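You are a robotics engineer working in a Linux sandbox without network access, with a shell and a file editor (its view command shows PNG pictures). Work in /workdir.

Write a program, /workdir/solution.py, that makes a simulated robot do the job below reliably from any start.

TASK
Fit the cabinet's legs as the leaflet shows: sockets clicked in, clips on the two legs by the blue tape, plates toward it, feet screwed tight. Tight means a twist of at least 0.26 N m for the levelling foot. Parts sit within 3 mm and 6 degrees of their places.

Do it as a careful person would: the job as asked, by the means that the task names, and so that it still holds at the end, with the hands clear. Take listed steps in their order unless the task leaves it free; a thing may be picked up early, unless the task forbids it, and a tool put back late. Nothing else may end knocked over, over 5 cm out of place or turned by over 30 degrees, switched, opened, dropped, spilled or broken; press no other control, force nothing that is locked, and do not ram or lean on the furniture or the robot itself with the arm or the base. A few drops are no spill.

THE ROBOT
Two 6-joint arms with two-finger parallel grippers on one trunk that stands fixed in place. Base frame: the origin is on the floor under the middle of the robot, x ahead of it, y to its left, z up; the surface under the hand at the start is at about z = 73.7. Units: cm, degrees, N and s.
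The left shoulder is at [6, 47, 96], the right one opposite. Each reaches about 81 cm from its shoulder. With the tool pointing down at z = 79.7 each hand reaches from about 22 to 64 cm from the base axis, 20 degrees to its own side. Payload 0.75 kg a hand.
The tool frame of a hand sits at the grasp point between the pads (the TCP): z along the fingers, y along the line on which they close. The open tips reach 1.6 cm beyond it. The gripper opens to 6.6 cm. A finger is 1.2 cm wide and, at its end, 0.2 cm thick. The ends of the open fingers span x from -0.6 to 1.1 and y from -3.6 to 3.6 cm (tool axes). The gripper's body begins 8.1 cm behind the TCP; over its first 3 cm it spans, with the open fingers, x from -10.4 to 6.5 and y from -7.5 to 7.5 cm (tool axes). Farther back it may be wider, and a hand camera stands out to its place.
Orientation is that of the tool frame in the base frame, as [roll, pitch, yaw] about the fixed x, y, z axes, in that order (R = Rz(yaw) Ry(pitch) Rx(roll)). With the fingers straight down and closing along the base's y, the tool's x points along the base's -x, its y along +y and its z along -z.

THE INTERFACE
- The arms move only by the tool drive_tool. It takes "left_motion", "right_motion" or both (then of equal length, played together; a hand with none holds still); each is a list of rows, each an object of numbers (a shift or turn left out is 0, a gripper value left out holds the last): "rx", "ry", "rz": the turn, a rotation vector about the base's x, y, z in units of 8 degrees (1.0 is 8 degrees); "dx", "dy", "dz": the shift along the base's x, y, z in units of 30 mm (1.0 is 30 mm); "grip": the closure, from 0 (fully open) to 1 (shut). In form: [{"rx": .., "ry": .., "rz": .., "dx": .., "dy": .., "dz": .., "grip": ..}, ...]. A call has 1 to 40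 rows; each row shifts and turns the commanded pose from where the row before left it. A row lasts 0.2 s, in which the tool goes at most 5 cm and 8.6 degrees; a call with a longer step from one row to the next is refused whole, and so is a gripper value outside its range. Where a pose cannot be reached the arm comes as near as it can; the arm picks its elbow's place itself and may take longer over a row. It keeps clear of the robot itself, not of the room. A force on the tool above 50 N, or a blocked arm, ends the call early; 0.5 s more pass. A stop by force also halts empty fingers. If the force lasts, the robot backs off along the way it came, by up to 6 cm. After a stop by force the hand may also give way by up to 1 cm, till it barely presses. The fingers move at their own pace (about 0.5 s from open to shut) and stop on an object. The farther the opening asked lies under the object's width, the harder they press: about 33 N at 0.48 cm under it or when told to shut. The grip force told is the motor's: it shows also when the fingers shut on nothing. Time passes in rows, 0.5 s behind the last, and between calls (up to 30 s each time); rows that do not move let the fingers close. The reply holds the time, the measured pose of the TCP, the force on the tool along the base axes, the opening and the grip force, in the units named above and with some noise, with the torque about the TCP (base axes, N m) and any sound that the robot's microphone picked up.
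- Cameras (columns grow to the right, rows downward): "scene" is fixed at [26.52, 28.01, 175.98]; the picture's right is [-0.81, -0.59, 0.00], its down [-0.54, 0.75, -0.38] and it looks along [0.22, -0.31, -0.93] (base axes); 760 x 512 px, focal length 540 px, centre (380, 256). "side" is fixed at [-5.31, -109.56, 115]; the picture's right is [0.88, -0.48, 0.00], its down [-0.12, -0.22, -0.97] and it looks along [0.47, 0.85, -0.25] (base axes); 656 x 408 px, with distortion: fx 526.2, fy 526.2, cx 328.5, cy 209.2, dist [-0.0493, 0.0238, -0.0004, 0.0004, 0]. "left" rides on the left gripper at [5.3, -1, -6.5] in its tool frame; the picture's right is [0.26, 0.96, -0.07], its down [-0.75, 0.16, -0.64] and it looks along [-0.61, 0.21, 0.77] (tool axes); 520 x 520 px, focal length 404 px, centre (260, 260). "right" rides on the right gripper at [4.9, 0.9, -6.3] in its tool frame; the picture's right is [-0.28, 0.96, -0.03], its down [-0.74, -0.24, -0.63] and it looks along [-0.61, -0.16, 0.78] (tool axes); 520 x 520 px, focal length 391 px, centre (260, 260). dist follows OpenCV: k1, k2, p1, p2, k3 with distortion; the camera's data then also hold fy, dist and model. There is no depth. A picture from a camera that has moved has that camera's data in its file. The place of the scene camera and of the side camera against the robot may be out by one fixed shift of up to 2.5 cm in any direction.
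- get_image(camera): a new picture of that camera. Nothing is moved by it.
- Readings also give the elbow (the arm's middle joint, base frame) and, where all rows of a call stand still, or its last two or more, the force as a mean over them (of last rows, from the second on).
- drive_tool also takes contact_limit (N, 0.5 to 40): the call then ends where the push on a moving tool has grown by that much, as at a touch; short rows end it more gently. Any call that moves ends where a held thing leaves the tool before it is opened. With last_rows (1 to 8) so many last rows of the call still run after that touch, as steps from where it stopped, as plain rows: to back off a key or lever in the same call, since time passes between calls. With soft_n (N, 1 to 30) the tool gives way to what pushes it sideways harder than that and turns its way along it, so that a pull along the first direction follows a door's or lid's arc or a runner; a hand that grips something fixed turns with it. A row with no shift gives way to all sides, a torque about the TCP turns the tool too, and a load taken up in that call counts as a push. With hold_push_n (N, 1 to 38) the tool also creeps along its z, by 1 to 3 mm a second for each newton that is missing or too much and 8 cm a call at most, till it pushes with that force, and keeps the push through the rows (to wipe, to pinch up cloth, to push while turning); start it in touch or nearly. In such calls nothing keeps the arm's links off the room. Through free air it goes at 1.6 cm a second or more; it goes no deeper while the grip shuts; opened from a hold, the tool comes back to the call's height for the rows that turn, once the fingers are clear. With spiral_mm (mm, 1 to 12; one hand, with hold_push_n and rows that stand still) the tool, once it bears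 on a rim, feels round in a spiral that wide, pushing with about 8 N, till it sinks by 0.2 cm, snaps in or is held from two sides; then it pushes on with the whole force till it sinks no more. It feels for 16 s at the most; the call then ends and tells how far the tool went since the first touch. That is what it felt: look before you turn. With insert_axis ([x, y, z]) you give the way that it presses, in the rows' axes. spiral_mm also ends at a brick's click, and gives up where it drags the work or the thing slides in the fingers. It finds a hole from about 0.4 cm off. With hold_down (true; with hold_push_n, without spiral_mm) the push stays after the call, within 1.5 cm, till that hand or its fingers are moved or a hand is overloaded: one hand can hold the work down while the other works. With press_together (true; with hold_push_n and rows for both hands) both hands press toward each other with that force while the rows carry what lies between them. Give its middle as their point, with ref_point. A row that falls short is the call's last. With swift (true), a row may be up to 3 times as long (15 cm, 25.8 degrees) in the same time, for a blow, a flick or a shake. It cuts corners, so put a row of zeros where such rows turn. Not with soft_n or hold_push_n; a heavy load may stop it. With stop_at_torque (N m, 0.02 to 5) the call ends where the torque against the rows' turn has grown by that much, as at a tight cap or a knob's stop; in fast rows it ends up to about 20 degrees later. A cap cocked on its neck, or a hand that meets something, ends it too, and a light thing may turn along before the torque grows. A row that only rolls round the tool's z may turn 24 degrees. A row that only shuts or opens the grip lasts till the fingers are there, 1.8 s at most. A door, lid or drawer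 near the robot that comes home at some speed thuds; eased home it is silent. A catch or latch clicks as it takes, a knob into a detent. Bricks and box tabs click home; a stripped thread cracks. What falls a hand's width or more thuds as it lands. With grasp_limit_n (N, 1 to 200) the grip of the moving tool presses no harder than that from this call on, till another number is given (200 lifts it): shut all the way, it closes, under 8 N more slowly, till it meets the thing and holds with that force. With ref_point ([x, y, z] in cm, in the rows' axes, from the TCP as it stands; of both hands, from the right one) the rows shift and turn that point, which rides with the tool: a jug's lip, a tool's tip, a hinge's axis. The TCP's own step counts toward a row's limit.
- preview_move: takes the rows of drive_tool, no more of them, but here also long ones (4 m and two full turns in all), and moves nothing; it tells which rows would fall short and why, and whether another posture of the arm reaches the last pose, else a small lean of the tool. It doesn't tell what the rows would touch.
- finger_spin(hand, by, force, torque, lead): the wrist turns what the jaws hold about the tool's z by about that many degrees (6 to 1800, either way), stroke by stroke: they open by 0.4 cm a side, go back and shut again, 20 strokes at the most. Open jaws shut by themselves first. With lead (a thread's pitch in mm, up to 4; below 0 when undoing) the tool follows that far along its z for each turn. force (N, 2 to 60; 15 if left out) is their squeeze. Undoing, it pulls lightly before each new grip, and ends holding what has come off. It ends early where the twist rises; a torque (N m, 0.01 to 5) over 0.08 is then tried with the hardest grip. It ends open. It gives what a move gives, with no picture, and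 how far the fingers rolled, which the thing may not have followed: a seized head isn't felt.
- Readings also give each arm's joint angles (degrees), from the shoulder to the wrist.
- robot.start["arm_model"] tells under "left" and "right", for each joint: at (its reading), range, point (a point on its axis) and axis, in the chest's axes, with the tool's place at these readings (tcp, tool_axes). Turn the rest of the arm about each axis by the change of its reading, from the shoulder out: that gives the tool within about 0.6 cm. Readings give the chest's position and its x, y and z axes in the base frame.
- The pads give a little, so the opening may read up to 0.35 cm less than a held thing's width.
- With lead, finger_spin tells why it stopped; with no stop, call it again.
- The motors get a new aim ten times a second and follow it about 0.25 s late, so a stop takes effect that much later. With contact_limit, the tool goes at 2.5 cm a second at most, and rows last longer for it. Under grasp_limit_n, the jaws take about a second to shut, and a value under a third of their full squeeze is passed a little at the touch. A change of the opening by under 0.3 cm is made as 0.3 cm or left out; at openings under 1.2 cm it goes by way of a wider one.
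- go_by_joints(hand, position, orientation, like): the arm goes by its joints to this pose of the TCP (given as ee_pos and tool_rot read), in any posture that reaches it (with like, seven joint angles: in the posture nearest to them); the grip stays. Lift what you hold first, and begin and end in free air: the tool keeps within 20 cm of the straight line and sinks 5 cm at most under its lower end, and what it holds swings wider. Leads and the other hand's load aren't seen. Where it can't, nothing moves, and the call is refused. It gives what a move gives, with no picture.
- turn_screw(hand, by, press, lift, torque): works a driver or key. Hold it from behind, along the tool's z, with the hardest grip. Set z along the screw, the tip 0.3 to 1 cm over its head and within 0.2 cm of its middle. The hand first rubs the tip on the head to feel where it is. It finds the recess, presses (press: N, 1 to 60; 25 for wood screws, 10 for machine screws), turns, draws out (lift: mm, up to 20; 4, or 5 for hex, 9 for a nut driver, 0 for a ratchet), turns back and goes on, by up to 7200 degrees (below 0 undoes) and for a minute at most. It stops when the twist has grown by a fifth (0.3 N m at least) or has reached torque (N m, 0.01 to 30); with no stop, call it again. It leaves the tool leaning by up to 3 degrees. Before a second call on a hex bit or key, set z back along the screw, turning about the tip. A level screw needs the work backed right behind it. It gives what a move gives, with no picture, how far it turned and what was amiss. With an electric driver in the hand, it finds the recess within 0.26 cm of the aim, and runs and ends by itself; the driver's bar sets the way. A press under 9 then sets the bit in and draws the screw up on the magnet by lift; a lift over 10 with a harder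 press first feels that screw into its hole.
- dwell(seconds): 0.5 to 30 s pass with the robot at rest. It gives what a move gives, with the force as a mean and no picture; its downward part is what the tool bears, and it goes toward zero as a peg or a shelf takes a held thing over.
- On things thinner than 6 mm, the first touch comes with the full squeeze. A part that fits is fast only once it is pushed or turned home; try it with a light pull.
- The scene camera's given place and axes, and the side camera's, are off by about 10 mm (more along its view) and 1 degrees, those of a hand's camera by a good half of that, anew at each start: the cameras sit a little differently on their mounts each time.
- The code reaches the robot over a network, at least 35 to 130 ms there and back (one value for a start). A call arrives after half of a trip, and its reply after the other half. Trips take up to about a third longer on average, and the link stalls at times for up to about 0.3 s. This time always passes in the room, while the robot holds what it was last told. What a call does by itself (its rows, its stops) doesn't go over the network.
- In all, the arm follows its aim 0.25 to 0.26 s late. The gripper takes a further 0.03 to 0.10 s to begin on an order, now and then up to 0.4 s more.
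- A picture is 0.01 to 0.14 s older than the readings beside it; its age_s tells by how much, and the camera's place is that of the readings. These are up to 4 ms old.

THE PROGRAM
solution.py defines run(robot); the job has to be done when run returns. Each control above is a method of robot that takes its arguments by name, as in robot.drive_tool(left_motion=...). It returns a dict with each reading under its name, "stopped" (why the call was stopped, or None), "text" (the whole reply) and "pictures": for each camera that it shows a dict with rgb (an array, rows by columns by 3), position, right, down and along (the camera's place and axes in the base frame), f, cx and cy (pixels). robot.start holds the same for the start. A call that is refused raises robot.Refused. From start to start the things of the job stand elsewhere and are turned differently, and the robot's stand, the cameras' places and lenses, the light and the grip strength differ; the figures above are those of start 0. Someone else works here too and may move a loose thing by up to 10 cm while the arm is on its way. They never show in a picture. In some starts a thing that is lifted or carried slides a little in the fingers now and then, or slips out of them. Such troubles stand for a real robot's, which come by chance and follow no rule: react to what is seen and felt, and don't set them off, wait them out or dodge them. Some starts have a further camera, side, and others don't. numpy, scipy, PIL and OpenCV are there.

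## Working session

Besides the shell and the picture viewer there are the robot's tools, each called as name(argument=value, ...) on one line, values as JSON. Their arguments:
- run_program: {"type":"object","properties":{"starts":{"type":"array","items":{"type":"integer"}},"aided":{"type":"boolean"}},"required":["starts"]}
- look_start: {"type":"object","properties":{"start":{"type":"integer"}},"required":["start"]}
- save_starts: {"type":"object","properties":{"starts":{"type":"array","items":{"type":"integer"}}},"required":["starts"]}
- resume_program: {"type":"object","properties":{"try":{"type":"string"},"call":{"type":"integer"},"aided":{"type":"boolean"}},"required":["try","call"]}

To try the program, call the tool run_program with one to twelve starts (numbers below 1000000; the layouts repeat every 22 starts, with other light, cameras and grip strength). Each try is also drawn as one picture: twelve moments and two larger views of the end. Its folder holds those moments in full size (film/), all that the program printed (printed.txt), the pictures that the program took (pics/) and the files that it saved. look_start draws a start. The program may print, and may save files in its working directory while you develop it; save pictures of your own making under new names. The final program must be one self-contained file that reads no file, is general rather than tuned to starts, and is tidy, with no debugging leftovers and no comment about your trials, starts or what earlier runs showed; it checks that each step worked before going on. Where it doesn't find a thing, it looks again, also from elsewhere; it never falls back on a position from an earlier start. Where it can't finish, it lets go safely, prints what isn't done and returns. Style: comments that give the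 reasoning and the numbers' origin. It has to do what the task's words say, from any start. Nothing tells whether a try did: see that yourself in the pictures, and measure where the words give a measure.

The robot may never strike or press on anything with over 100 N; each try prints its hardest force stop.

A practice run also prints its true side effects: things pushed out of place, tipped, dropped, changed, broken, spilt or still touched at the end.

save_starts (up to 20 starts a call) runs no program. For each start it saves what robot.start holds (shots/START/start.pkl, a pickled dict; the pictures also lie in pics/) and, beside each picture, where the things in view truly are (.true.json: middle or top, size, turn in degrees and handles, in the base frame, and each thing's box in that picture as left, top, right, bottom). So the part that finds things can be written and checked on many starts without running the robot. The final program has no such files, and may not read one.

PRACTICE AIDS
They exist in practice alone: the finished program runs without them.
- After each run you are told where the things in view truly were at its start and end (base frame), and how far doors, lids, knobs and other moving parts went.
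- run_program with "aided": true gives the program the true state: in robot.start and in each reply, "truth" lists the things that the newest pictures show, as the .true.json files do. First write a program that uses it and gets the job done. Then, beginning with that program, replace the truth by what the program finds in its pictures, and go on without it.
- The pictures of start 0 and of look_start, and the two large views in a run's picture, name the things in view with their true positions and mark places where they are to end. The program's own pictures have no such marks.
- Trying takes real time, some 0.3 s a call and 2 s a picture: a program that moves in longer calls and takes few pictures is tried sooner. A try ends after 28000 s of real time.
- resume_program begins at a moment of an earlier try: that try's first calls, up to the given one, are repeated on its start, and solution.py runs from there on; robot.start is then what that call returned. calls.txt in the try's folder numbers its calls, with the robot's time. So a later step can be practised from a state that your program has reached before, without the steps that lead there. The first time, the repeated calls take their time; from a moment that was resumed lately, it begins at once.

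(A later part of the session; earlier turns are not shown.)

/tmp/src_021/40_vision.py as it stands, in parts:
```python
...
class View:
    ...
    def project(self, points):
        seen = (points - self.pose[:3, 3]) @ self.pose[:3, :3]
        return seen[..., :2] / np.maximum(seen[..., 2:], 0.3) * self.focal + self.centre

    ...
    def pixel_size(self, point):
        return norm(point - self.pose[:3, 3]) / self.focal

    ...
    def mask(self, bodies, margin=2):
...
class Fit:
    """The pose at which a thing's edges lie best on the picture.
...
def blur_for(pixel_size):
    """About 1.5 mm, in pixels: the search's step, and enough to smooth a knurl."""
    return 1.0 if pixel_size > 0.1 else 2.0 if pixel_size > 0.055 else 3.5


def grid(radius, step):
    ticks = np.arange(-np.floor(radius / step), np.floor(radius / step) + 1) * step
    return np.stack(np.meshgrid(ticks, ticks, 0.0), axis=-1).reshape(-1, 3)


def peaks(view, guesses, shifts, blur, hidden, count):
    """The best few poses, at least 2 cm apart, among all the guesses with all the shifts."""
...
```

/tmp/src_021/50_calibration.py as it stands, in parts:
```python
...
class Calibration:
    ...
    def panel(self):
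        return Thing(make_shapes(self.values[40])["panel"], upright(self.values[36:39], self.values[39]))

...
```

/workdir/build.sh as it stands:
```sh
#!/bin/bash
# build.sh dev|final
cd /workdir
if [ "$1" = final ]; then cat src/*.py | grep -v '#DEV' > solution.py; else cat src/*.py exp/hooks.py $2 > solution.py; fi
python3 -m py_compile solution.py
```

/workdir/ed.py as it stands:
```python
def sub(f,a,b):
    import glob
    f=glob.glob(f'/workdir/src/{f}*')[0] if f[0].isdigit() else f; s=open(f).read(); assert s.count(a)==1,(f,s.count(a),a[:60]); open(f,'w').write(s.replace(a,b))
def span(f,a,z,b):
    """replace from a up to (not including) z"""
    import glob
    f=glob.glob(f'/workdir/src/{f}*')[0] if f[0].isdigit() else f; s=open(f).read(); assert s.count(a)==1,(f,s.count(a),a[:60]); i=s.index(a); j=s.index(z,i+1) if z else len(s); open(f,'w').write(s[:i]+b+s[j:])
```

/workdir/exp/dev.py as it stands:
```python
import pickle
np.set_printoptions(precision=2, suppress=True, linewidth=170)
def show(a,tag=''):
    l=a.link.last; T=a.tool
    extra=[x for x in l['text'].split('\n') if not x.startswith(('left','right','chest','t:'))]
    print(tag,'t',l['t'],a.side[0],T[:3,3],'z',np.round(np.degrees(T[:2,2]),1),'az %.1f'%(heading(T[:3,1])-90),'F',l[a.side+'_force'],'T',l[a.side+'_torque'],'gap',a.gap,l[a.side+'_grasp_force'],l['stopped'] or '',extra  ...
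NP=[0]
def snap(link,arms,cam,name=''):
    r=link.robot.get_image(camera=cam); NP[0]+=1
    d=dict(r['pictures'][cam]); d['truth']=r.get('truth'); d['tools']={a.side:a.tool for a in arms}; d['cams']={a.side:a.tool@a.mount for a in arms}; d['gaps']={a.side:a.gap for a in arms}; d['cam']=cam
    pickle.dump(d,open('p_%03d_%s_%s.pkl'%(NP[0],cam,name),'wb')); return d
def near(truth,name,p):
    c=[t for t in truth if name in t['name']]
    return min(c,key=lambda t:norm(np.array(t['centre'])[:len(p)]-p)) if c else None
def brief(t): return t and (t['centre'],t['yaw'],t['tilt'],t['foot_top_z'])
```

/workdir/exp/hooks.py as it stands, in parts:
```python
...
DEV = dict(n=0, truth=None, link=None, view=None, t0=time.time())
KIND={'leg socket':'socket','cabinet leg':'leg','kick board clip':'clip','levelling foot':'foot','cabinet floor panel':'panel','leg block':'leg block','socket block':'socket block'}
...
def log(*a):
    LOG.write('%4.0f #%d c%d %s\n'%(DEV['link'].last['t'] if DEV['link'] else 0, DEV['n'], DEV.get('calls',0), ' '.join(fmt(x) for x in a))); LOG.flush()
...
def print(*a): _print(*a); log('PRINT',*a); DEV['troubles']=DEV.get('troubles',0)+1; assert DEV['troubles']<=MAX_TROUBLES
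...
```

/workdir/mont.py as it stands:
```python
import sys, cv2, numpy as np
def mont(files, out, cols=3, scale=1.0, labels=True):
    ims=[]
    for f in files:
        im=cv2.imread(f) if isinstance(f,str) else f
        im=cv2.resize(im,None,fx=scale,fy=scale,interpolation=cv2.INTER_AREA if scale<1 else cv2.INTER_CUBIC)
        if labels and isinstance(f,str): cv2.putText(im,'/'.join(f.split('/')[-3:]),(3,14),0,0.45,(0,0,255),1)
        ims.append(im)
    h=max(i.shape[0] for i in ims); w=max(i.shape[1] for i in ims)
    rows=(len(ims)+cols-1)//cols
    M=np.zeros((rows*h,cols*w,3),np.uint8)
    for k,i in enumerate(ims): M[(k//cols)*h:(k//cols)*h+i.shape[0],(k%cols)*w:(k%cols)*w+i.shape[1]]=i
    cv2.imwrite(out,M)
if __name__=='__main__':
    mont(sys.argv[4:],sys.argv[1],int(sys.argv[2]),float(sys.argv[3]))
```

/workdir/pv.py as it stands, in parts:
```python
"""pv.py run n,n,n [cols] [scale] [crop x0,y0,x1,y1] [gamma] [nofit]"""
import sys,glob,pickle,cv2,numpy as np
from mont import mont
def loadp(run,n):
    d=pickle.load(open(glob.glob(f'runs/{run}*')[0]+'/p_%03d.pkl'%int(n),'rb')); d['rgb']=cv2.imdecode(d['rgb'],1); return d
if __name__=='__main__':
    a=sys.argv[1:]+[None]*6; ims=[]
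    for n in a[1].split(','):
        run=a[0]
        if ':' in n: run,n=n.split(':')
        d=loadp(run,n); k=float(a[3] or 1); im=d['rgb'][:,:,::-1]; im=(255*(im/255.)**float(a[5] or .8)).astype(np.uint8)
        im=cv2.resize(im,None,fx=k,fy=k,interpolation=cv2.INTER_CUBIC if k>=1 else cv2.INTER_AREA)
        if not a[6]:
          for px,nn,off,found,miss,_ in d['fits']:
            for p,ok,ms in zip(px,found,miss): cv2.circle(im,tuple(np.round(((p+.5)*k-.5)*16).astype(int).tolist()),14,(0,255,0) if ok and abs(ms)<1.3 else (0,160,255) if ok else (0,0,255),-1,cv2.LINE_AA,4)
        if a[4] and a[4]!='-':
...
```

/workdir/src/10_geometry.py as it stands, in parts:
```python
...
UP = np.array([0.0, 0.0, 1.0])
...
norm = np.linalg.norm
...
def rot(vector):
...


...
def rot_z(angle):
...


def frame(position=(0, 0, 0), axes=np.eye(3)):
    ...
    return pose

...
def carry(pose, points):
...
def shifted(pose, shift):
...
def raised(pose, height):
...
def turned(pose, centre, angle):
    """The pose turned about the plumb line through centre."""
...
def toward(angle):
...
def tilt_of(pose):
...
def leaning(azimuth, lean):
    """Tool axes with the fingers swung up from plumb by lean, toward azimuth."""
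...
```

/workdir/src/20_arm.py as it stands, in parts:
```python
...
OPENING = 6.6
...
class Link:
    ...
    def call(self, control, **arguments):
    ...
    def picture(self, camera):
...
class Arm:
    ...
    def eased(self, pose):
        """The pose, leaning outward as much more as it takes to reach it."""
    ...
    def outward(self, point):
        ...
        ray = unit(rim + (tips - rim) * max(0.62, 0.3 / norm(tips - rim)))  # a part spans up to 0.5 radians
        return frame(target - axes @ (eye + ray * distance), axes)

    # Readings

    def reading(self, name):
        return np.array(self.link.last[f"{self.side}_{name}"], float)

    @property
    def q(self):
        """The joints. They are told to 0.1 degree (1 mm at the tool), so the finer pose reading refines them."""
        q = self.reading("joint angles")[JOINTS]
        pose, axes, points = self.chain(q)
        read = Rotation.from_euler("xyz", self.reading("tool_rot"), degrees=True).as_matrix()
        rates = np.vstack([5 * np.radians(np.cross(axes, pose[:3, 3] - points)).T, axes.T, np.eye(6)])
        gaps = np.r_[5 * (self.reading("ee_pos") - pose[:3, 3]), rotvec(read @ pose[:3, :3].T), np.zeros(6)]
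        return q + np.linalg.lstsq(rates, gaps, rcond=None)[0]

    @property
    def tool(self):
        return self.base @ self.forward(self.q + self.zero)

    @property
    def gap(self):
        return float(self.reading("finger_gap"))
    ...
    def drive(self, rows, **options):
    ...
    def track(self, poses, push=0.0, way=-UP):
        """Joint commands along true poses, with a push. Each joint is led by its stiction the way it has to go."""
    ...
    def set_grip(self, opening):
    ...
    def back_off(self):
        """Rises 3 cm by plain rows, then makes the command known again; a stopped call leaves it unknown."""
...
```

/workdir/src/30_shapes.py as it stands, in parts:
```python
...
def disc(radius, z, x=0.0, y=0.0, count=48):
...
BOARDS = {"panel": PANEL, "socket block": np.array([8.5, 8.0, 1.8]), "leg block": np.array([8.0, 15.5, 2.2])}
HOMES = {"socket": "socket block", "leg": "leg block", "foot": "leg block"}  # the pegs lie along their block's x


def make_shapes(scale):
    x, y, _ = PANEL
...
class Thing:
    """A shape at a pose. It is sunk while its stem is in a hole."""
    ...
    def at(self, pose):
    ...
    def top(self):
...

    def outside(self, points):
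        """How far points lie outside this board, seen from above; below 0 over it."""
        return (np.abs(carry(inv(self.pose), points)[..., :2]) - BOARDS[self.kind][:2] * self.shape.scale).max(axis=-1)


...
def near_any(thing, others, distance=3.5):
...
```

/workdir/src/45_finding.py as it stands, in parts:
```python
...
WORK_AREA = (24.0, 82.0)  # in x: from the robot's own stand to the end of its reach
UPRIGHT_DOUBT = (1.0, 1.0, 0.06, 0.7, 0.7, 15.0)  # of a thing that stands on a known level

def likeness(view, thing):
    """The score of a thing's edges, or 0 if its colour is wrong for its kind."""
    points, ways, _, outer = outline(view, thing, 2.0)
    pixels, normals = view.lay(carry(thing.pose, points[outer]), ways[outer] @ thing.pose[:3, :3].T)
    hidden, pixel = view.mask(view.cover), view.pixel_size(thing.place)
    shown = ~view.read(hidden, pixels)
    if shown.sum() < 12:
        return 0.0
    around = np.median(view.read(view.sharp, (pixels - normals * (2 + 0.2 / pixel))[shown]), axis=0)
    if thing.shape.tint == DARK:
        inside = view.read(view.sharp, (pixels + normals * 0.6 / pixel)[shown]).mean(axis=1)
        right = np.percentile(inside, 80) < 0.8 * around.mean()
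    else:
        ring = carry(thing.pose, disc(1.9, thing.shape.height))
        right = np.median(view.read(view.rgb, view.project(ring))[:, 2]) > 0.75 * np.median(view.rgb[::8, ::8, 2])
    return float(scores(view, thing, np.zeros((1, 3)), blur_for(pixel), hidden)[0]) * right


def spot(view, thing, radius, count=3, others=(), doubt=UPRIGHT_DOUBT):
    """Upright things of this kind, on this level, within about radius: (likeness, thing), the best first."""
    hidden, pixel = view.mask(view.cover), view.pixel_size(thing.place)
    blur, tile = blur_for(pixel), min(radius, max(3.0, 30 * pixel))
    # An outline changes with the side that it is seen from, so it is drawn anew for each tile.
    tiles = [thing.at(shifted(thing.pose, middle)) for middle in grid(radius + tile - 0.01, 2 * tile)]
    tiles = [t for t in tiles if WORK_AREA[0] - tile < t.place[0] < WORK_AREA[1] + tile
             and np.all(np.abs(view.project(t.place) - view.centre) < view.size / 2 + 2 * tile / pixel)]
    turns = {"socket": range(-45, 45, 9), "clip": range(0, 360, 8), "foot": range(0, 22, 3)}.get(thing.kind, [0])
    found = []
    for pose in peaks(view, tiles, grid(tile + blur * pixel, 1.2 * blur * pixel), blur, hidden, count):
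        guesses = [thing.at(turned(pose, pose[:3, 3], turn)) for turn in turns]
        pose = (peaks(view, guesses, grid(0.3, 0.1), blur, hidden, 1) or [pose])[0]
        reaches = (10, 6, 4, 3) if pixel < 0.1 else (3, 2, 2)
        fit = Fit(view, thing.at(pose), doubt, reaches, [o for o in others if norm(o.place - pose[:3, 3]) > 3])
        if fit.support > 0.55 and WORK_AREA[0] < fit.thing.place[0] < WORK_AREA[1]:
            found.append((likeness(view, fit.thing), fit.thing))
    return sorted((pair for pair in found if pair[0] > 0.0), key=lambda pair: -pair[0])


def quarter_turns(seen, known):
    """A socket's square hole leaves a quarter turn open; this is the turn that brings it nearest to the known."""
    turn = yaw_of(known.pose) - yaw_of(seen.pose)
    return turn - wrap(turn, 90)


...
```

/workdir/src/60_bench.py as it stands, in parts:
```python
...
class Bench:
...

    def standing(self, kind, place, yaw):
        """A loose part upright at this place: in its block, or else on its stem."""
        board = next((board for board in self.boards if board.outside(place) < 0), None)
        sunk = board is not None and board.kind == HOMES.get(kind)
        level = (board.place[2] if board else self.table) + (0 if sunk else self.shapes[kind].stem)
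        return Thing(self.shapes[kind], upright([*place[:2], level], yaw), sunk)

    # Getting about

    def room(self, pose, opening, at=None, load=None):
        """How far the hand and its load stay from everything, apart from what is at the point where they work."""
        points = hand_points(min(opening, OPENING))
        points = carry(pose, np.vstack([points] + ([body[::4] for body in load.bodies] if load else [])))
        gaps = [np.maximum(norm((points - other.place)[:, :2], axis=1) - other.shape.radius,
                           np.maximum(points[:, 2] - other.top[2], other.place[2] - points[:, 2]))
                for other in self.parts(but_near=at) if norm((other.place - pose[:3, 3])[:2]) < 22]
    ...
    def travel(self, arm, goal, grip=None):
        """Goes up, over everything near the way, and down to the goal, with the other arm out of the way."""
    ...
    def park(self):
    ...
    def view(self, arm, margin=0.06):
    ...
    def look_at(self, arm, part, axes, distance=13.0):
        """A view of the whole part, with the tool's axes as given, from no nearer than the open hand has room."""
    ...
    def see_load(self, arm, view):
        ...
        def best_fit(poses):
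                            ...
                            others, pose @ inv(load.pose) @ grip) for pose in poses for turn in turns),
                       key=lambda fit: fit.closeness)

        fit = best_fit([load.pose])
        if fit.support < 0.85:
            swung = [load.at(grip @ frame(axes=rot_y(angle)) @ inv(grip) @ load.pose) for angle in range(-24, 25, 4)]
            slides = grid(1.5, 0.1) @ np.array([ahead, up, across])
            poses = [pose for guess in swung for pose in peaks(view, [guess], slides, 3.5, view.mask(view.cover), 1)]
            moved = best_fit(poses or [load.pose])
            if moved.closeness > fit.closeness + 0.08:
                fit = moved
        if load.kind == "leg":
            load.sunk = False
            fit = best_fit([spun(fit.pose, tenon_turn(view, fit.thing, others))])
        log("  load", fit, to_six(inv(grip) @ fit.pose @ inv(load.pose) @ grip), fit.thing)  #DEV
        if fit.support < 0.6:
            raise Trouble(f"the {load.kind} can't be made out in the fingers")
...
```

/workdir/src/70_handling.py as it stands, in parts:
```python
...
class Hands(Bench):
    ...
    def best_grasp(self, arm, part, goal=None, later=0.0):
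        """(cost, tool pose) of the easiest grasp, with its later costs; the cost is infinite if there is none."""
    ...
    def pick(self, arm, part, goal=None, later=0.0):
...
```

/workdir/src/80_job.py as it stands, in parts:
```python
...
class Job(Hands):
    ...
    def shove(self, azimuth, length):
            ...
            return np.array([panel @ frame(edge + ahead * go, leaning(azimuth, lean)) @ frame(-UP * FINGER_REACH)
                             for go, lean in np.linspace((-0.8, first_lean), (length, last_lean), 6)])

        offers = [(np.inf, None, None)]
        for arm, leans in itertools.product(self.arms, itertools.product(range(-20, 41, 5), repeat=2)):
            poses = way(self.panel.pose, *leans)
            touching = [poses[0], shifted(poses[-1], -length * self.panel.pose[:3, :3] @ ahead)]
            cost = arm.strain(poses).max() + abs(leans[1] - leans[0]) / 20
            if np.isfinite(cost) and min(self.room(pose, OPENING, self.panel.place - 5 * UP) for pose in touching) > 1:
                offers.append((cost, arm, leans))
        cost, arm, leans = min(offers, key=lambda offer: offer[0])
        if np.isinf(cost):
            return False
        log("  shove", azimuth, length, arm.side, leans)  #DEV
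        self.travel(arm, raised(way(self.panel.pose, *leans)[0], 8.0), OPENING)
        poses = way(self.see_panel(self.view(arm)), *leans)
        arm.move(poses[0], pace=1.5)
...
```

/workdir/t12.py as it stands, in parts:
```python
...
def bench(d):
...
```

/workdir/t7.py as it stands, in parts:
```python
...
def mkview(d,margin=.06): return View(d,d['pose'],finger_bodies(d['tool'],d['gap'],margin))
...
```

```bash
cd /workdir && rm -rf /tmp/src_023 && cp -r src /tmp/src_023 && python3 - <<'EOF'
from ed import *
sub('80','for pose in touching) > 1:','for pose in touching) > 0.3:')
sub('80','''            if np.isfinite(cost) and min(self.room(pose, OPENING, self.panel.place - 5 * UP) for pose in touching) > 0.3:
                offers.append((cost, arm, leans))''','''            if np.isfinite(cost):
                room = min(self.room(pose, OPENING, self.panel.place - 5 * UP) for pose in touching)
                offers.append((cost + 4 * max(1 - room, 0) if room > 0.25 else np.inf, arm, leans))''')
sub('60','''            moved = best_fit(poses or [load.pose])''','''            moved = best_fit(poses + [raised(load.pose, -drop) for drop in (0.3, 0.6, 0.9)])''')
EOF
python3 t12.py 023_start128:74 023_start128:76
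cat > exp/drop.py <<'EOF'

MAX_TROUBLES=50
def _assemble(self):
    rng=np.random.default_rng(int(abs(self.panel.place[0])*1000))
    spots=[(x,y) for y in (6,-2,-10) for x in (-15,-5,5,15)]
    order=['socket','leg','foot','clip','socket','leg','foot','socket','foot','clip','leg']
    for kind in order:
        arm=self.arms[kind in ('leg','foot')]
        try:
            parts=[p for p in self.loose if p.kind==kind and (p.sunk or kind=='clip') and self.panel.outside(p.place)>0]
            part=min(parts,key=lambda p:self.best_grasp(arm,p)[0])
            self.pick(arm,part)
            ok=[s for s in spots if norm((carry(self.panel.pose,[*s,0])-arm.shoulder)[:2])<62]
            s=max(ok,key=lambda s:norm((carry(self.panel.pose,[*s,0])-arm.shoulder)[:2])); spots.remove(s)
            place=carry(self.panel.pose,[*s,0]); h=rng.uniform(3,12); hang=norm(carry(arm.load.pose,-UP*arm.load.shape.stem))
            goal=frame(place+UP*(h+hang),arm.tool[:3,:3]); a=toward(rng.uniform(0,360)); pace=rng.choice([.3,1.5,3.5])
            self.travel(arm,shifted(goal,-a*pace*3))
            rows=arm.rows(arm.track([arm.eased(shifted(goal,a*pace*k)) for k in range(-2,4)]))
            rows[0]['grip']=0.0
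            try: arm.drive(rows)
            except Stopped as e: log('stopped',e); arm.back_off()
            arm.load=None; self.link.call('dwell',seconds=3)
            self.park(); self.link.picture('scene')
            T=[t for t in DEV['truth'] if KIND.get(t['name'])==kind and not any(p.kind==kind and norm((p.place-t['centre'])[:2])<3 for p in self.loose)]
            log('DROP',kind,'h',h,'pace',float(pace),'at',place,[(t['centre'],t['tilt'],t['yaw']) for t in T],self.link.heard); self.link.heard=''
            if T:
                t=min(T,key=lambda t:norm(t['centre']-place)); g=self.standing(kind,t['centre'],0); self.loose.append(g)
                for dist in (30.,13.): self.look_at(arm,g,leaning(arm.outward(g.place),0),dist)
        except Trouble as e:
            log('trouble',e)
            if arm.command is None: arm.back_off()
            arm.set_grip(OPENING); arm.load=None
Job.assemble=_assemble
EOF
./build.sh dev exp/drop.py
```

```text
023_start128:74
      load 0.90/144 c0.78 [-0.11 -0.   -0.35  0.22  3.29 -3.07] [35.02  7.09 80.04]
      panel 1.00/31 c0.97 0.97/38 c0.93 1.00/28 c0.94 [ 0.08 -0.13 -0.01 -0.03 -0.16 -0.05] [42.35  0.85 75.23]
023_start128:76
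      load 0.87/143 c0.77 [-0.12 -0.   -0.35  0.21  3.31 -2.97] [38.18 -0.85 79.8 ]
      panel 1.00/34 c0.98 1.00/46 c0.92 [-0.13 -0.03 -0.02 -0.07 -0.15 -0.38] [42.4   1.03 75.21]
```

run_program(starts=[129,127,131], aided=true)

```text
start 129: the program ran to its end; ended at 159 s after 92 calls; force stops 0; side effects: lg foot1 is still touched; picture: runs/024_start129/film.png
truly, at the start (base frame, cm): cabinet floor panel middle [53.3, 12.1, 74.9], turned -97.0 degrees; cabinet leg middle [40.3, -24.9, 79.0], turned -74.0 degrees; kick board clip middle [36.2, 47.9, 74.9], turned -76.0 degrees; cabinet leg middle [48.4, -22.9, 79.0], turned 104.0 degrees; kick board clip middle [37.1, 37.1, 74.9], turned -82.0 degrees; cabinet leg middle [56.5, -20.9, 79.0], turned 11.0 degrees; cabinet leg middle [64.5, -18.9, 79.0], turned 101.0 degrees; leg socket middle [45.2, 52.2, 76.5], turned 112.0 degrees; levelling foot middle [42.2, -32.9, 76.1], turned -167.0 degrees; leg socket middle [48.7, 43.8, 76.5], turned 110.0 degrees; levelling foot middle [50.3, -30.9, 76.1], turned 94.0 degrees; leg socket middle [53.6, 55.6, 76.5], turned 112.0 degrees; levelling foot middle [58.4, -28.9, 76.1], turned -125.0 degrees; leg socket middle [57.0, 47.3, 76.5], turned 112.0 degrees; levelling foot middle [66.5, -26.9, 76.1], turned 159.0 degrees
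truly, at the end (base frame, cm): cabinet floor panel middle [53.3, 12.1, 74.9], turned -97.0 degrees; cabinet leg middle [40.3, -24.9, 79.0], turned -74.0 degrees; kick board clip middle [36.2, 47.9, 74.9], turned -76.0 degrees; cabinet leg middle [42.6, -14.2, 75.6], turned -5.0 degrees; kick board clip middle [37.1, 37.1, 74.9], turned -82.0 degrees; cabinet leg middle [56.5, -20.9, 79.0], turned 11.0 degrees; cabinet leg middle [64.5, -18.9, 79.0], turned 101.0 degrees; leg socket middle [45.2, 52.2, 76.5], turned 112.0 degrees; levelling foot middle [42.2, -32.9, 76.1], turned -167.0 degrees; leg socket middle [48.7, 43.8, 76.5], turned 110.0 degrees; levelling foot middle [50.2, -30.9, 78.6], turned 95.0 degrees; leg socket middle [53.6, 55.6, 76.5], turned 112.0 degrees; levelling foot middle [58.4, -28.9, 76.1], turned -125.0 degrees; leg socket middle [54.8, 19.3, 77.7], turned 112.0 degrees; levelling foot middle [66.5, -26.9, 76.1], turned 159.0 degrees; leg block middle [53.4, -26.0, 75.1], turned -76.0 degrees
CRASH

start 127: the program ran to its end; ended at 353 s after 225 calls; force stops 0; side effects: none; picture: runs/024_start127/film.png
truly, at the start (base frame, cm): cabinet floor panel middle [50.7, -1.7, 74.8], turned -85.0 degrees; cabinet leg middle [34.2, -33.5, 78.7], turned 4.0 degrees; kick board clip middle [42.6, 39.0, 74.8], turned -38.0 degrees; cabinet leg middle [42.0, -32.6, 78.7], turned 96.0 degrees; kick board clip middle [37.4, 29.8, 74.8], turned -139.0 degrees; cabinet leg middle [49.9, -31.7, 78.7], turned 96.0 degrees; cabinet leg middle [57.8, -30.8, 78.7], turned 96.0 degrees; leg socket middle [63.2, 34.9, 76.4], turned -86.0 degrees; levelling foot middle [35.0, -41.3, 75.9], turned -127.0 degrees; leg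 socket middle [63.8, 26.3, 76.4], turned -86.0 degrees; levelling foot middle [42.9, -40.4, 75.9], turned -125.0 degrees; leg socket middle [71.8, 35.5, 76.4], turned -86.0 degrees; levelling foot middle [50.8, -39.5, 75.9], turned -157.0 degrees; leg socket middle [72.4, 26.9, 76.4], turned -86.0 degrees; levelling foot middle [58.7, -38.6, 75.9], turned -21.0 degrees; leg block middle [46.4, -36.1, 75.0], turned -84.0 degrees
truly, at the end (base frame, cm): 
Not done: front left socket, front right socket, back left socket, back right socket, back right leg, front right leg, back left leg, front left leg, front left clip, front right clip, back right foot, front right foot, back left foot, front left foot

start 131: the program ran to its end; ended at 324 s after 190 calls; force stops 0; side effects: lg socket2 is still touched; lg foot2 was dropped, not set down; picture: runs/024_start131/film.png
truly, at the start (base frame, cm): cabinet floor panel middle [48.4, -5.0, 74.3], turned -89.0 degrees; cabinet leg middle [35.6, -30.2, 78.3], turned 83.0 degrees; kick board clip middle [42.3, 36.4, 74.3], turned -114.0 degrees; cabinet leg middle [43.5, -31.2, 78.3], turned 83.0 degrees; kick board clip middle [50.2, 26.6, 74.3], turned -102.0 degrees; cabinet leg middle [51.5, -32.1, 78.3], turned -102.0 degrees; cabinet leg middle [59.4, -33.1, 78.3], turned 83.0 degrees; leg socket middle [63.7, 31.2, 75.9], turned -101.0 degrees; levelling foot middle [34.6, -38.1, 75.5], turned 127.0 degrees; leg socket middle [62.1, 22.7, 75.9], turned -101.0 degrees; levelling foot middle [42.6, -39.0, 75.5], turned -100.0 degrees; leg socket middle [72.3, 29.6, 75.9], turned -101.0 degrees; levelling foot middle [50.5, -40.0, 75.5], turned -17.0 degrees; leg socket middle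 [70.7, 21.1, 75.9], turned -101.0 degrees; levelling foot middle [58.5, -41.0, 75.5], turned 91.0 degrees; leg block middle [47.0, -35.7, 74.5], turned -97.0 degrees
truly, at the end (base frame, cm): cabinet floor panel middle [48.4, -5.0, 74.3], turned -89.0 degrees; cabinet leg middle [55.5, -8.7, 79.7], turned 83.0 degrees; kick board clip middle [45.1, 9.6, 76.1], turned -113.0 degrees; cabinet leg middle [43.3, -31.2, 78.3], turned 83.0 degrees; kick board clip middle [50.2, 26.6, 74.3], turned -102.0 degrees; cabinet leg middle [67.5, -23.4, 75.0], turned -12.0 degrees; cabinet leg middle [59.3, -33.1, 78.3], turned 83.0 degrees; leg socket middle [53.5, 9.3, 77.1], turned -101.0 degrees; levelling foot middle [38.0, 0.6, 76.8], turned 127.0 degrees; leg socket middle [16.3, 9.5, 6.5], turned -116.0 degrees; levelling foot middle [42.4, -39.1, 75.5], turned -100.0 degrees; leg socket middle [72.3, 29.6, 78.8], turned -101.0 degrees; levelling foot middle [43.4, -21.5, 76.9], turned -25.0 degrees; leg socket middle [70.6, 21.1, 75.9], turned -101.0 degrees; levelling foot middle [58.3, -41.0, 75.5], turned 92.0 degrees; socket block middle [67.2, 26.2, 74.3], turned -101.0 degrees
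CRASH
```

```bash
cd /workdir && for s in 129 127 131; do echo == $s; grep -E "DROP|trouble|stopped|Error" runs/024_start$s/log.txt | cut -c1-200; done
```

```text
== 129
 112 #24 c62 DROP socket h 5.27 pace 1.50 at [59.69 16.48 75.84] [([54.8, 19.3, 77.7], 0, 112.0)] 
 144 #28 c80 DROP leg h 4.25 pace 1.50 at [41.42 -1.46 75.84] [([42.6, -14.2, 75.6], 90, -5.0)] 
ValueError: max() iterable argument is empty
== 127
 113 #24 c61 DROP socket h 5.85 pace 1.50 at [47.95 2.99 75.59] [([46.8, 2.4, 78.1], 105, 85.0)] 
 145 #28 c79 DROP leg h 4.74 pace 0.30 at [57.81 -16.16 75.59] [([59.0, -14.4, 80.1], 0, 96.0)] 
 177 #32 c98 DROP foot h 8.28 pace 3.50 at [39.98 2.23 75.59] [([18.5, -11.3, 6.2], 180, 23.0)] heard: thud
 208 #36 c117 DROP clip h 7.80 pace 1.50 at [54.96 13.71 75.59] [([46.3, 19.1, 74.8], 180, -61.0)] 
 237 #40 c137 DROP socket h 5.51 pace 1.50 at [47.00 12.95 75.59] [([52.7, 1.0, 77.5], 180, 91.0)] 
 261 #43 c156 trouble the fingers don't get round the leg
 276 #44 c171 trouble the fingers don't get round the foot
 307 #46 c189 DROP socket h 6.22 pace 0.30 at [39.03 12.19 75.59] [] 
 321 #47 c203 trouble the fingers don't get round the foot
 329 #48 c207 trouble the left hand can't get at the clip
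 348 #49 c223 trouble the fingers don't get round the leg
== 131
 117 #24 c65 DROP socket h 3.05 pace 0.30 at [54.33 10.16 75.13] [([53.5, 9.3, 77.1], 0, -101.0)] 
 152 #28 c85 DROP leg h 7.12 pace 0.30 at [54.68 -9.84 75.13] [([55.5, -8.7, 79.7], 0, 83.0)] 
 181 #32 c102 DROP foot h 5.96 pace 0.30 at [38.50 -0.12 75.13] [([38.0, 0.6, 76.8], 0, 127.0)] 
 213 #36 c119 DROP clip h 10.37 pace 0.30 at [46.33 10.02 75.13] [([45.1, 9.6, 76.1], 0, -113.0)] heard: thud
 242 #40 c138 DROP socket h 6.77 pace 3.50 at [38.33 9.87 75.13] [([16.3, 9.5, 6.5], 180, -116.0)] heard: thud
 272 #44 c155 DROP leg h 10.17 pace 1.50 at [54.85 -19.84 75.13] [([67.5, -23.4, 75.0], 90, -12.0)] 
 300 #48 c172 DROP foot h 11.50 pace 3.50 at [46.68 -9.98 75.13] [([43.4, -21.5, 76.9], 52, -25.0)] heard: thud
ValueError: max() iterable argument is empty
```

```bash
cd /workdir && grep -v "stops so far" runs/024_start127/log.txt | grep -A60 -m1 "DROP leg" | cut -c1-200; sed -n 150,158p runs/024_start127/calls.txt | cut -c1-300
```

```text
 145 #28 c79 DROP leg h 4.74 pace 0.30 at [57.81 -16.16 75.59] [([59.0, -14.4, 80.1], 0, 96.0)] 
 153 #31 c85   look 12.50 [-0.07 0.02 0.07] foot[50.74 -39.71 76.07] y102 t0.1 (err[-0.06 -0.21 0.07] y0 T0)
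 158 #31 c90   round r[50.72 -39.73 78.13] az 10 ln 0 sl 13.6 Fz -3 Tz 0.03 gap 6.59 off[-0.01 -0.03 0.03] goal az 10 ln 0
 169 #31 c95   !! ['heard: thud']
 177 #32 c98 DROP foot h 8.28 pace 3.50 at [39.98 2.23 75.59] [([18.5, -11.3, 6.2], 180, 23.0)] heard: thud
 187 #35 c105   look 12.50 [0.10 -0.02 -0.07] clip[37.24 29.37 73.79] y-138 t0.7 (err[-0.42 -0.14 -0.11] y1 T0)
 192 #35 c109   round l[37.23 29.42 75.80] az -40 ln 0 sl 23.6 Fz 3 Tz -0.03 gap 6.00 off[-0.02 0.06 -0.08] goal az -40 ln 0
 208 #36 c117 DROP clip h 7.80 pace 1.50 at [54.96 13.71 75.59] [([46.3, 19.1, 74.8], 180, -61.0)] 
 215 #39 c123   look 12.50 [0.05 -0.07 0.08] socket[63.49 26.25 75.66] y94 t0.4 (err[-0.31 -0.05 -0.02] y0 T0)
 222 #39 c129   round l[63.15 26.41 78.19] az -20 ln 11 sl 2.7 Fz -4 Tz 0.04 gap 5.99 off[-0.16 0.09 -0.02] goal az -20 ln 12
 237 #40 c137 DROP socket h 5.51 pace 1.50 at [47.00 12.95 75.59] [([52.7, 1.0, 77.5], 180, 91.0)] 
 249 #43 c144   look 12.50 [0.03 0.01 0.03] leg[41.98 -32.81 76.03] y99 t0.2 (err[-0.01 -0.21 0.06] y3 T0)
 261 #43 c156   round r[42.16 -32.71 81.04] az 20 ln 1 sl 20.1 Fz 0 Tz 0.03 gap 5.09 off[0.17 0.09 0.86] goal az 20 ln 0
 261 #43 c156 trouble the fingers don't get round the leg
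 265 #44 c159   look 12.50 [-0.05 0.06 0.08] foot[58.65 -38.73 76.08] y103 t0.2 (err[-0.05 -0.13 0.08] y0 T0)
 276 #44 c171   round r[58.72 -38.64 78.94] az -30 ln 1 sl 5.7 Fz 2 Tz -0.02 gap 6.59 off[0.07 0.09 0.83] goal az -30 ln 0
 276 #44 c171 trouble the fingers don't get round the foot
 284 #45 c175   look 12.50 [0.15 -0.12 0.09] socket[71.54 35.45 75.67] y95 t0.4 (err[-0.36 0.05 -0.01] y1 T0)
 290 #45 c181   round l[71.17 35.48 78.37] az -10 ln 28 sl 2.7 Fz -1 Tz 0.09 gap 6.06 off[0.10 -0.05 0.16] goal az -10 ln 28
 307 #46 c189 DROP socket h 6.22 pace 0.30 at [39.03 12.19 75.59] [] 
 310 #47 c191   look 12.50 [-0.01 -0.01 -0.01] foot[58.64 -38.74 76.07] y103 t0.3
 321 #47 c203   round r[58.84 -38.66 78.93] az -30 ln 1 sl 5.7 Fz 2 Tz -0.02 gap 6.59 off[0.21 0.07 0.82] goal az -30 ln 0
 321 #47 c203 trouble the fingers don't get round the foot
 329 #48 c207   look 12.50 [-0.73 -0.31 -0.04] clip[45.57 18.79 73.83] y119 t0.4
 329 #48 c207 trouble the left hand can't get at the clip
 336 #49 c211   look 12.50 [-0.04 0.00 0.04] leg[57.73 -30.95 76.04] y95 t0.1
 348 #49 c223   round r[57.75 -30.93 81.04] az 20 ln 1 sl 4.8 Fz 1 Tz 0.05 gap 5.09 off[0.01 0.01 0.85] goal az 20 ln 0
 348 #49 c223 trouble the fingers don't get round the leg
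 349 #49 c224 == clearing the hands 0
 353 #49 c225 PRINT Not done: front left socket, front right socket, back left socket, back right socket, back right leg, front right leg, back left leg, front left leg, front left clip, front right c
 353 #49 c225 real 294.18 cpu 14.66
150 256.2 s drive_tool
151 256.9 s drive_tool
152 257.7 s drive_tool
153 258.5 s drive_tool
154 259.5 s drive_tool
155 260.3 s drive_tool
156 261.1 s drive_tool
157 262.3 s drive_tool
158 265.3 s drive_tool
```

```bash
cd /workdir && cat t11.py | head -30; python3 pv.py 024_start127 024_start129:29,024_start129:30,25,26,41,42,024_start131:45,024_start131:46,024_start131:49,024_start131:50,024_start131:33,38 4 .6
```

```text
from t7 import *
def world(d):
    S=make_shapes(d['scale']); return [Thing(S[k],p,s) for k,p,s in d['things']]
if __name__=='__main__':
  for n in (42,43):
    d=loadp('016_start20',n); v=mkview(d); W=world(d); parts=[t for t in W if t.kind in STEPS]
    for t in parts:
        if t.kind=='leg': print(n,t.place,t.sunk,v.project(t.top))
    print([t['centre'] for t in d['truth'] if t['name']=='cabinet leg'])
    part=min([t for t in parts if t.kind=='leg'],key=lambda t:norm(v.project((t.place+t.top)/2)-[290,120]))
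    others=[p for p in parts if p is not part]
    print([(m,t.place) for m,t in spot(v,part,1.5,1,others)]); f=Fit(v,part,UPRIGHT_DOUBT,(10,6,4,3),others); print(f.support,f.thing.place,likeness(v,f.thing))
```

View /workdir/v/a.png

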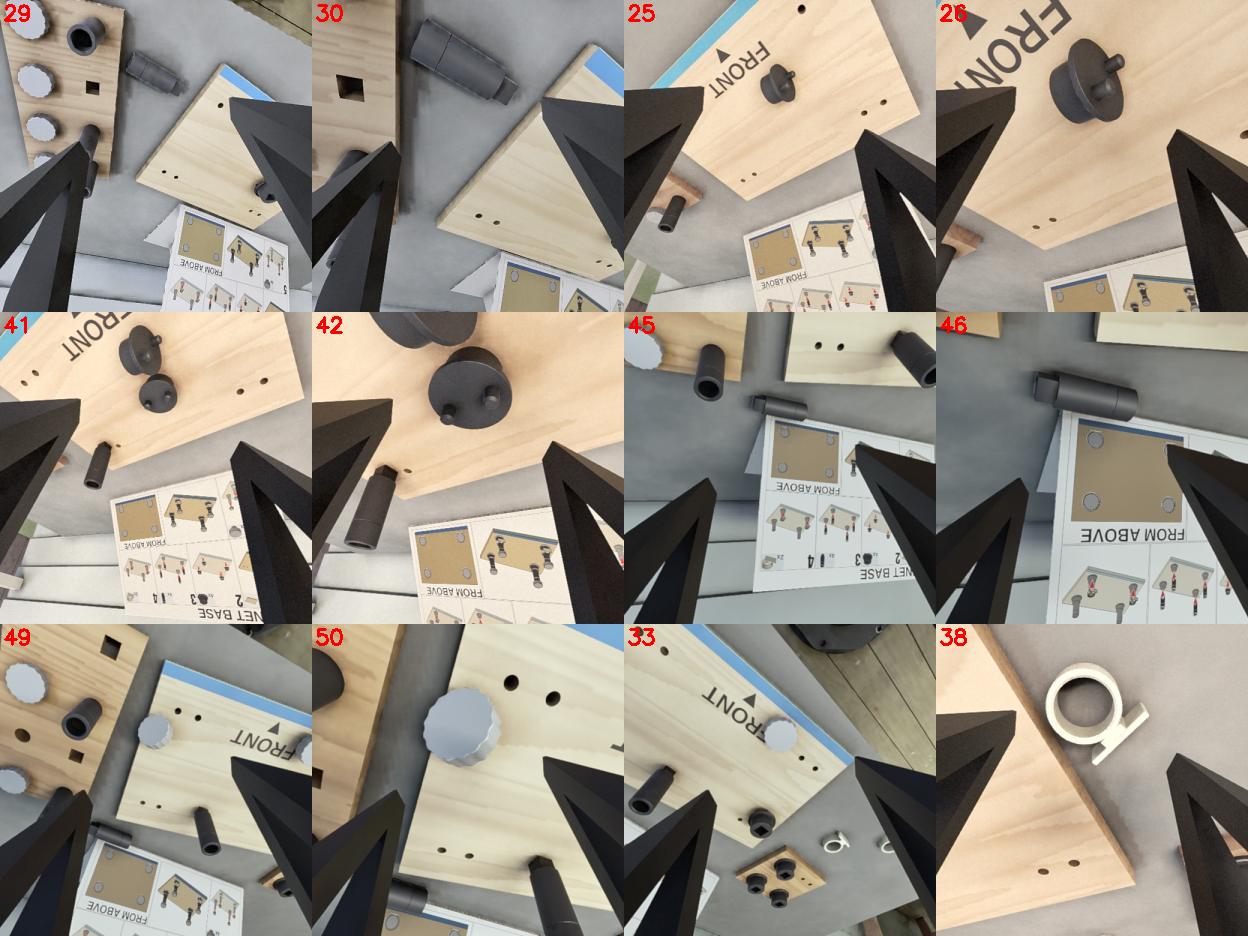

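```bash
cd /workdir && python3 - <<'EOF'
from ed import *
sub('30','''HOMES = {"socket": "socket block", "leg": "leg block", "foot": "leg block"}  # the pegs lie along their block's x
''','''HOMES = {"socket": "socket block", "leg": "leg block", "foot": "leg block"}  # the pegs lie along their block's x
# The tilts about its x at which a part can rest, by its shape: upright, on stem and rim, on its side, on its top.
RESTS = {"socket": (0, 28, 105, 180), "leg": (0, 90, 180), "clip": (0,), "foot": (0, 52, 90, 180)}
''')
sub('30','''    def outside(self, points):''','''    @property
    def middle(self):
        return (self.place + self.top) / 2

    @property
    def fallen(self):
        return tilt_of(self.pose) > 15

    def outside(self, points):''')
sub('45','''        ring = carry(thing.pose, disc(1.9, thing.shape.height))''','''        ring = carry(thing.pose, disc(1.9, thing.shape.height))''')
span('45','def spot(view','def quarter_turns','''def spot(view, thing, radius, count=3, others=(), doubt=LEVEL_DOUBT):
    """Things of this kind and tilt, on this level, within about radius: (likeness, thing), the best first."""
    hidden, pixel = view.mask(view.cover), view.pixel_size(thing.place)
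    blur, tile = 3.5 if thing.fallen else blur_for(pixel), min(radius, max(3.0, 30 * pixel))
    # An outline changes with the side that it is seen from, so it is drawn anew for each tile.
    tiles = [thing.at(shifted(thing.pose, middle)) for middle in grid(radius + tile - 0.01, 2 * tile)]
    tiles = [t for t in tiles if WORK_AREA[0] - tile < t.place[0] < WORK_AREA[1] + tile
             and np.all(np.abs(view.project(t.middle) - view.centre) < view.size / 2 + 2 * tile / pixel)]
    turns = {"socket": range(-45, 45, 9), "clip": range(0, 360, 8), "foot": range(0, 22, 3)}.get(thing.kind, [0])
    if thing.fallen:
        tiles, turns = [t.at(turned(t.pose, t.middle, yaw)) for t in tiles for yaw in range(0, 360, 12)], (-4, 0, 4)
    found = []
    for pose in peaks(view, tiles, grid(tile + blur * pixel, 1.2 * blur * pixel), blur, hidden, count):
        middle = thing.at(pose).middle
        guesses = [thing.at(turned(pose, middle, turn)) for turn in turns]
        pose = (peaks(view, guesses, grid(0.3, 0.1), blur, hidden, 1) or [pose])[0]
        fit = Fit(view, thing.at(pose), doubt, (10, 6, 4, 3) if pixel < 0.1 else (3, 2, 2),
                  [other for other in others if norm(other.place - pose[:3, 3]) > 3], frame(pose[:3, 3]))
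        if fit.support > 0.55 and WORK_AREA[0] < fit.thing.place[0] < WORK_AREA[1]:
            found.append((likeness(view, fit.thing), fit.thing))
            fit.thing.fit = fit  #DEV
    return sorted((pair for pair in found if pair[0] > 0.0), key=lambda pair: -pair[0])


''')
sub('45','UPRIGHT_DOUBT = (1.0, 1.0, 0.06, 0.7, 0.7, 15.0)  # of a thing that stands on a known level','LEVEL_DOUBT = (1.0, 1.0, 0.06, 0.7, 0.7, 15.0)  # of a thing that rests on a known level')
span('60','    def standing(self','    # Getting about','''    def standing(self, kind, place, yaw, tilt=0):
        """A loose part with its middle over this place. Upright, it is in its block, or else on its stem."""
        board = next((board for board in self.boards if board.outside(place) < 0), None)
        sunk = tilt == 0 and board is not None and board.kind == HOMES.get(kind)
        part = Thing(self.shapes[kind], frame(axes=rot_z(yaw) @ rot([tilt, 0, 0])), sunk)
        level = (board.place[2] if board else self.table) - np.vstack(part.bodies)[:, 2].min()
        return part.at(shifted(part.pose, [*(place[:2] - part.middle[:2]), level]))

''')
EOF
cat > t17.py <<'EOF'
"""all attitudes on saved pictures: RUN:n:kind:radius"""
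from t12 import *
def tryall(run,n,kind,radius,show=None):
    d=loadp(run,n); b,arm=bench(d); v=mkview(d); g=min([p for p in b.loose if p.kind==kind],key=lambda p:norm(v.project(p.middle)-[260,130]))
    T=min([t for t in d['truth'] if KIND.get(t['name'])==kind],key=lambda t:norm(t['centre']-g.middle)); o=[]; t0=time.time()
    for tilt in RESTS[kind]:
        r=spot(v,b.standing(kind,g.middle,0,tilt),radius,3,b.parts(but_near=g.place))
        r=[x for x in r if not near_any(x[1],b.parts(but_near=g.place),2)]
        o.append('%d: '%tilt+' '.join('%.2f/%.2f/%.2f d%.1f'%(m,t.fit.support,t.fit.closeness,norm(carry(t.pose,UP*(t.shape.height-t.shape.stem)/2)-T['centre'])) for m,t in r[:2]))
    print(run[-6:],n,kind,'true',T['tilt'],'|',' | '.join(o),'%.0fs'%(time.time()-t0))
if __name__=='__main__':
    for a in sys.argv[1:]:
        run,n,kind,r=a.split(':'); tryall(run,n,kind,float(r))
EOF
A=024_start129; B=024_start127; C=024_start131
python3 t17.py $A:29:leg:13 $A:30:leg:2 $B:25:socket:13 $B:26:socket:2 $B:41:socket:13 $B:42:socket:2 $C:45:leg:13 $C:46:leg:2 $C:49:foot:13 $C:50:foot:2 $C:33:foot:13 $C:34:foot:2 $C:25:socket:13 $C:26:socket:2 $C:29:leg:13 $C:30:leg:2
```

```text
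art129 29 leg true 90 | 0:  | 90:  | 180:  2s
art129 30 leg true 90 | 0:  | 90:  | 180:  0s
art127 25 socket true 105 | 0:  | 28:  | 105: 0.87/0.90/0.81 d0.4 | 180: 0.79/0.62/0.45 d0.8 4s
art127 26 socket true 105 | 0:  | 28:  | 105: 0.80/0.83/0.77 d0.4 | 180:  1s
art127 41 socket true 180 | 0:  | 28: 0.75/0.60/0.40 d0.4 | 105: 0.90/0.70/0.54 d1.0 | 180: 0.96/1.00/0.96 d0.4 4s
art127 42 socket true 180 | 0:  | 28:  | 105:  | 180: 0.97/0.95/0.90 d0.3 1s
art131 45 leg true 90 | 0:  | 90: 0.72/0.81/0.64 d0.4 0.59/0.59/0.48 d0.6 | 180:  2s
art131 46 leg true 90 | 0:  | 90: 0.79/0.87/0.74 d0.5 0.51/0.63/0.57 d0.5 | 180:  0s
art131 49 foot true 52 | 0: 0.78/0.71/0.49 d0.7 | 52: 0.77/0.97/0.74 d0.4 | 90:  | 180: 0.76/0.74/0.48 d0.4 3s
art131 50 foot true 52 | 0: 0.61/0.60/0.44 d0.6 | 52: 0.81/0.68/0.46 d0.4 | 90:  | 180:  0s
art131 33 foot true 0 | 0: 0.87/0.98/0.75 d0.1 | 52: 0.80/0.64/0.49 d1.2 | 90:  | 180: 0.86/0.69/0.50 d1.0 3s
art131 34 foot true 0 | 0: 0.86/0.91/0.76 d0.1 | 52:  | 90:  | 180:  0s
art131 25 socket true 0 | 0: 0.93/0.95/0.94 d0.2 | 28: 0.83/0.68/0.51 d0.3 | 105: 0.88/0.61/0.46 d0.7 | 180:  4s
art131 26 socket true 0 | 0: 0.97/0.99/0.96 d0.2 | 28:  | 105:  | 180:  0s
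art131 29 leg true 0 | 0: 0.92/0.99/0.82 d0.3 | 90: 0.72/0.59/0.44 d4.1 | 180: 0.92/0.70/0.62 d0.9 0.81/0.69/0.56 d1.4 2s
art131 30 leg true 0 | 0: 0.95/0.98/0.87 d0.4 | 90:  | 180: 0.93/0.66/0.47 d0.7 0s
```

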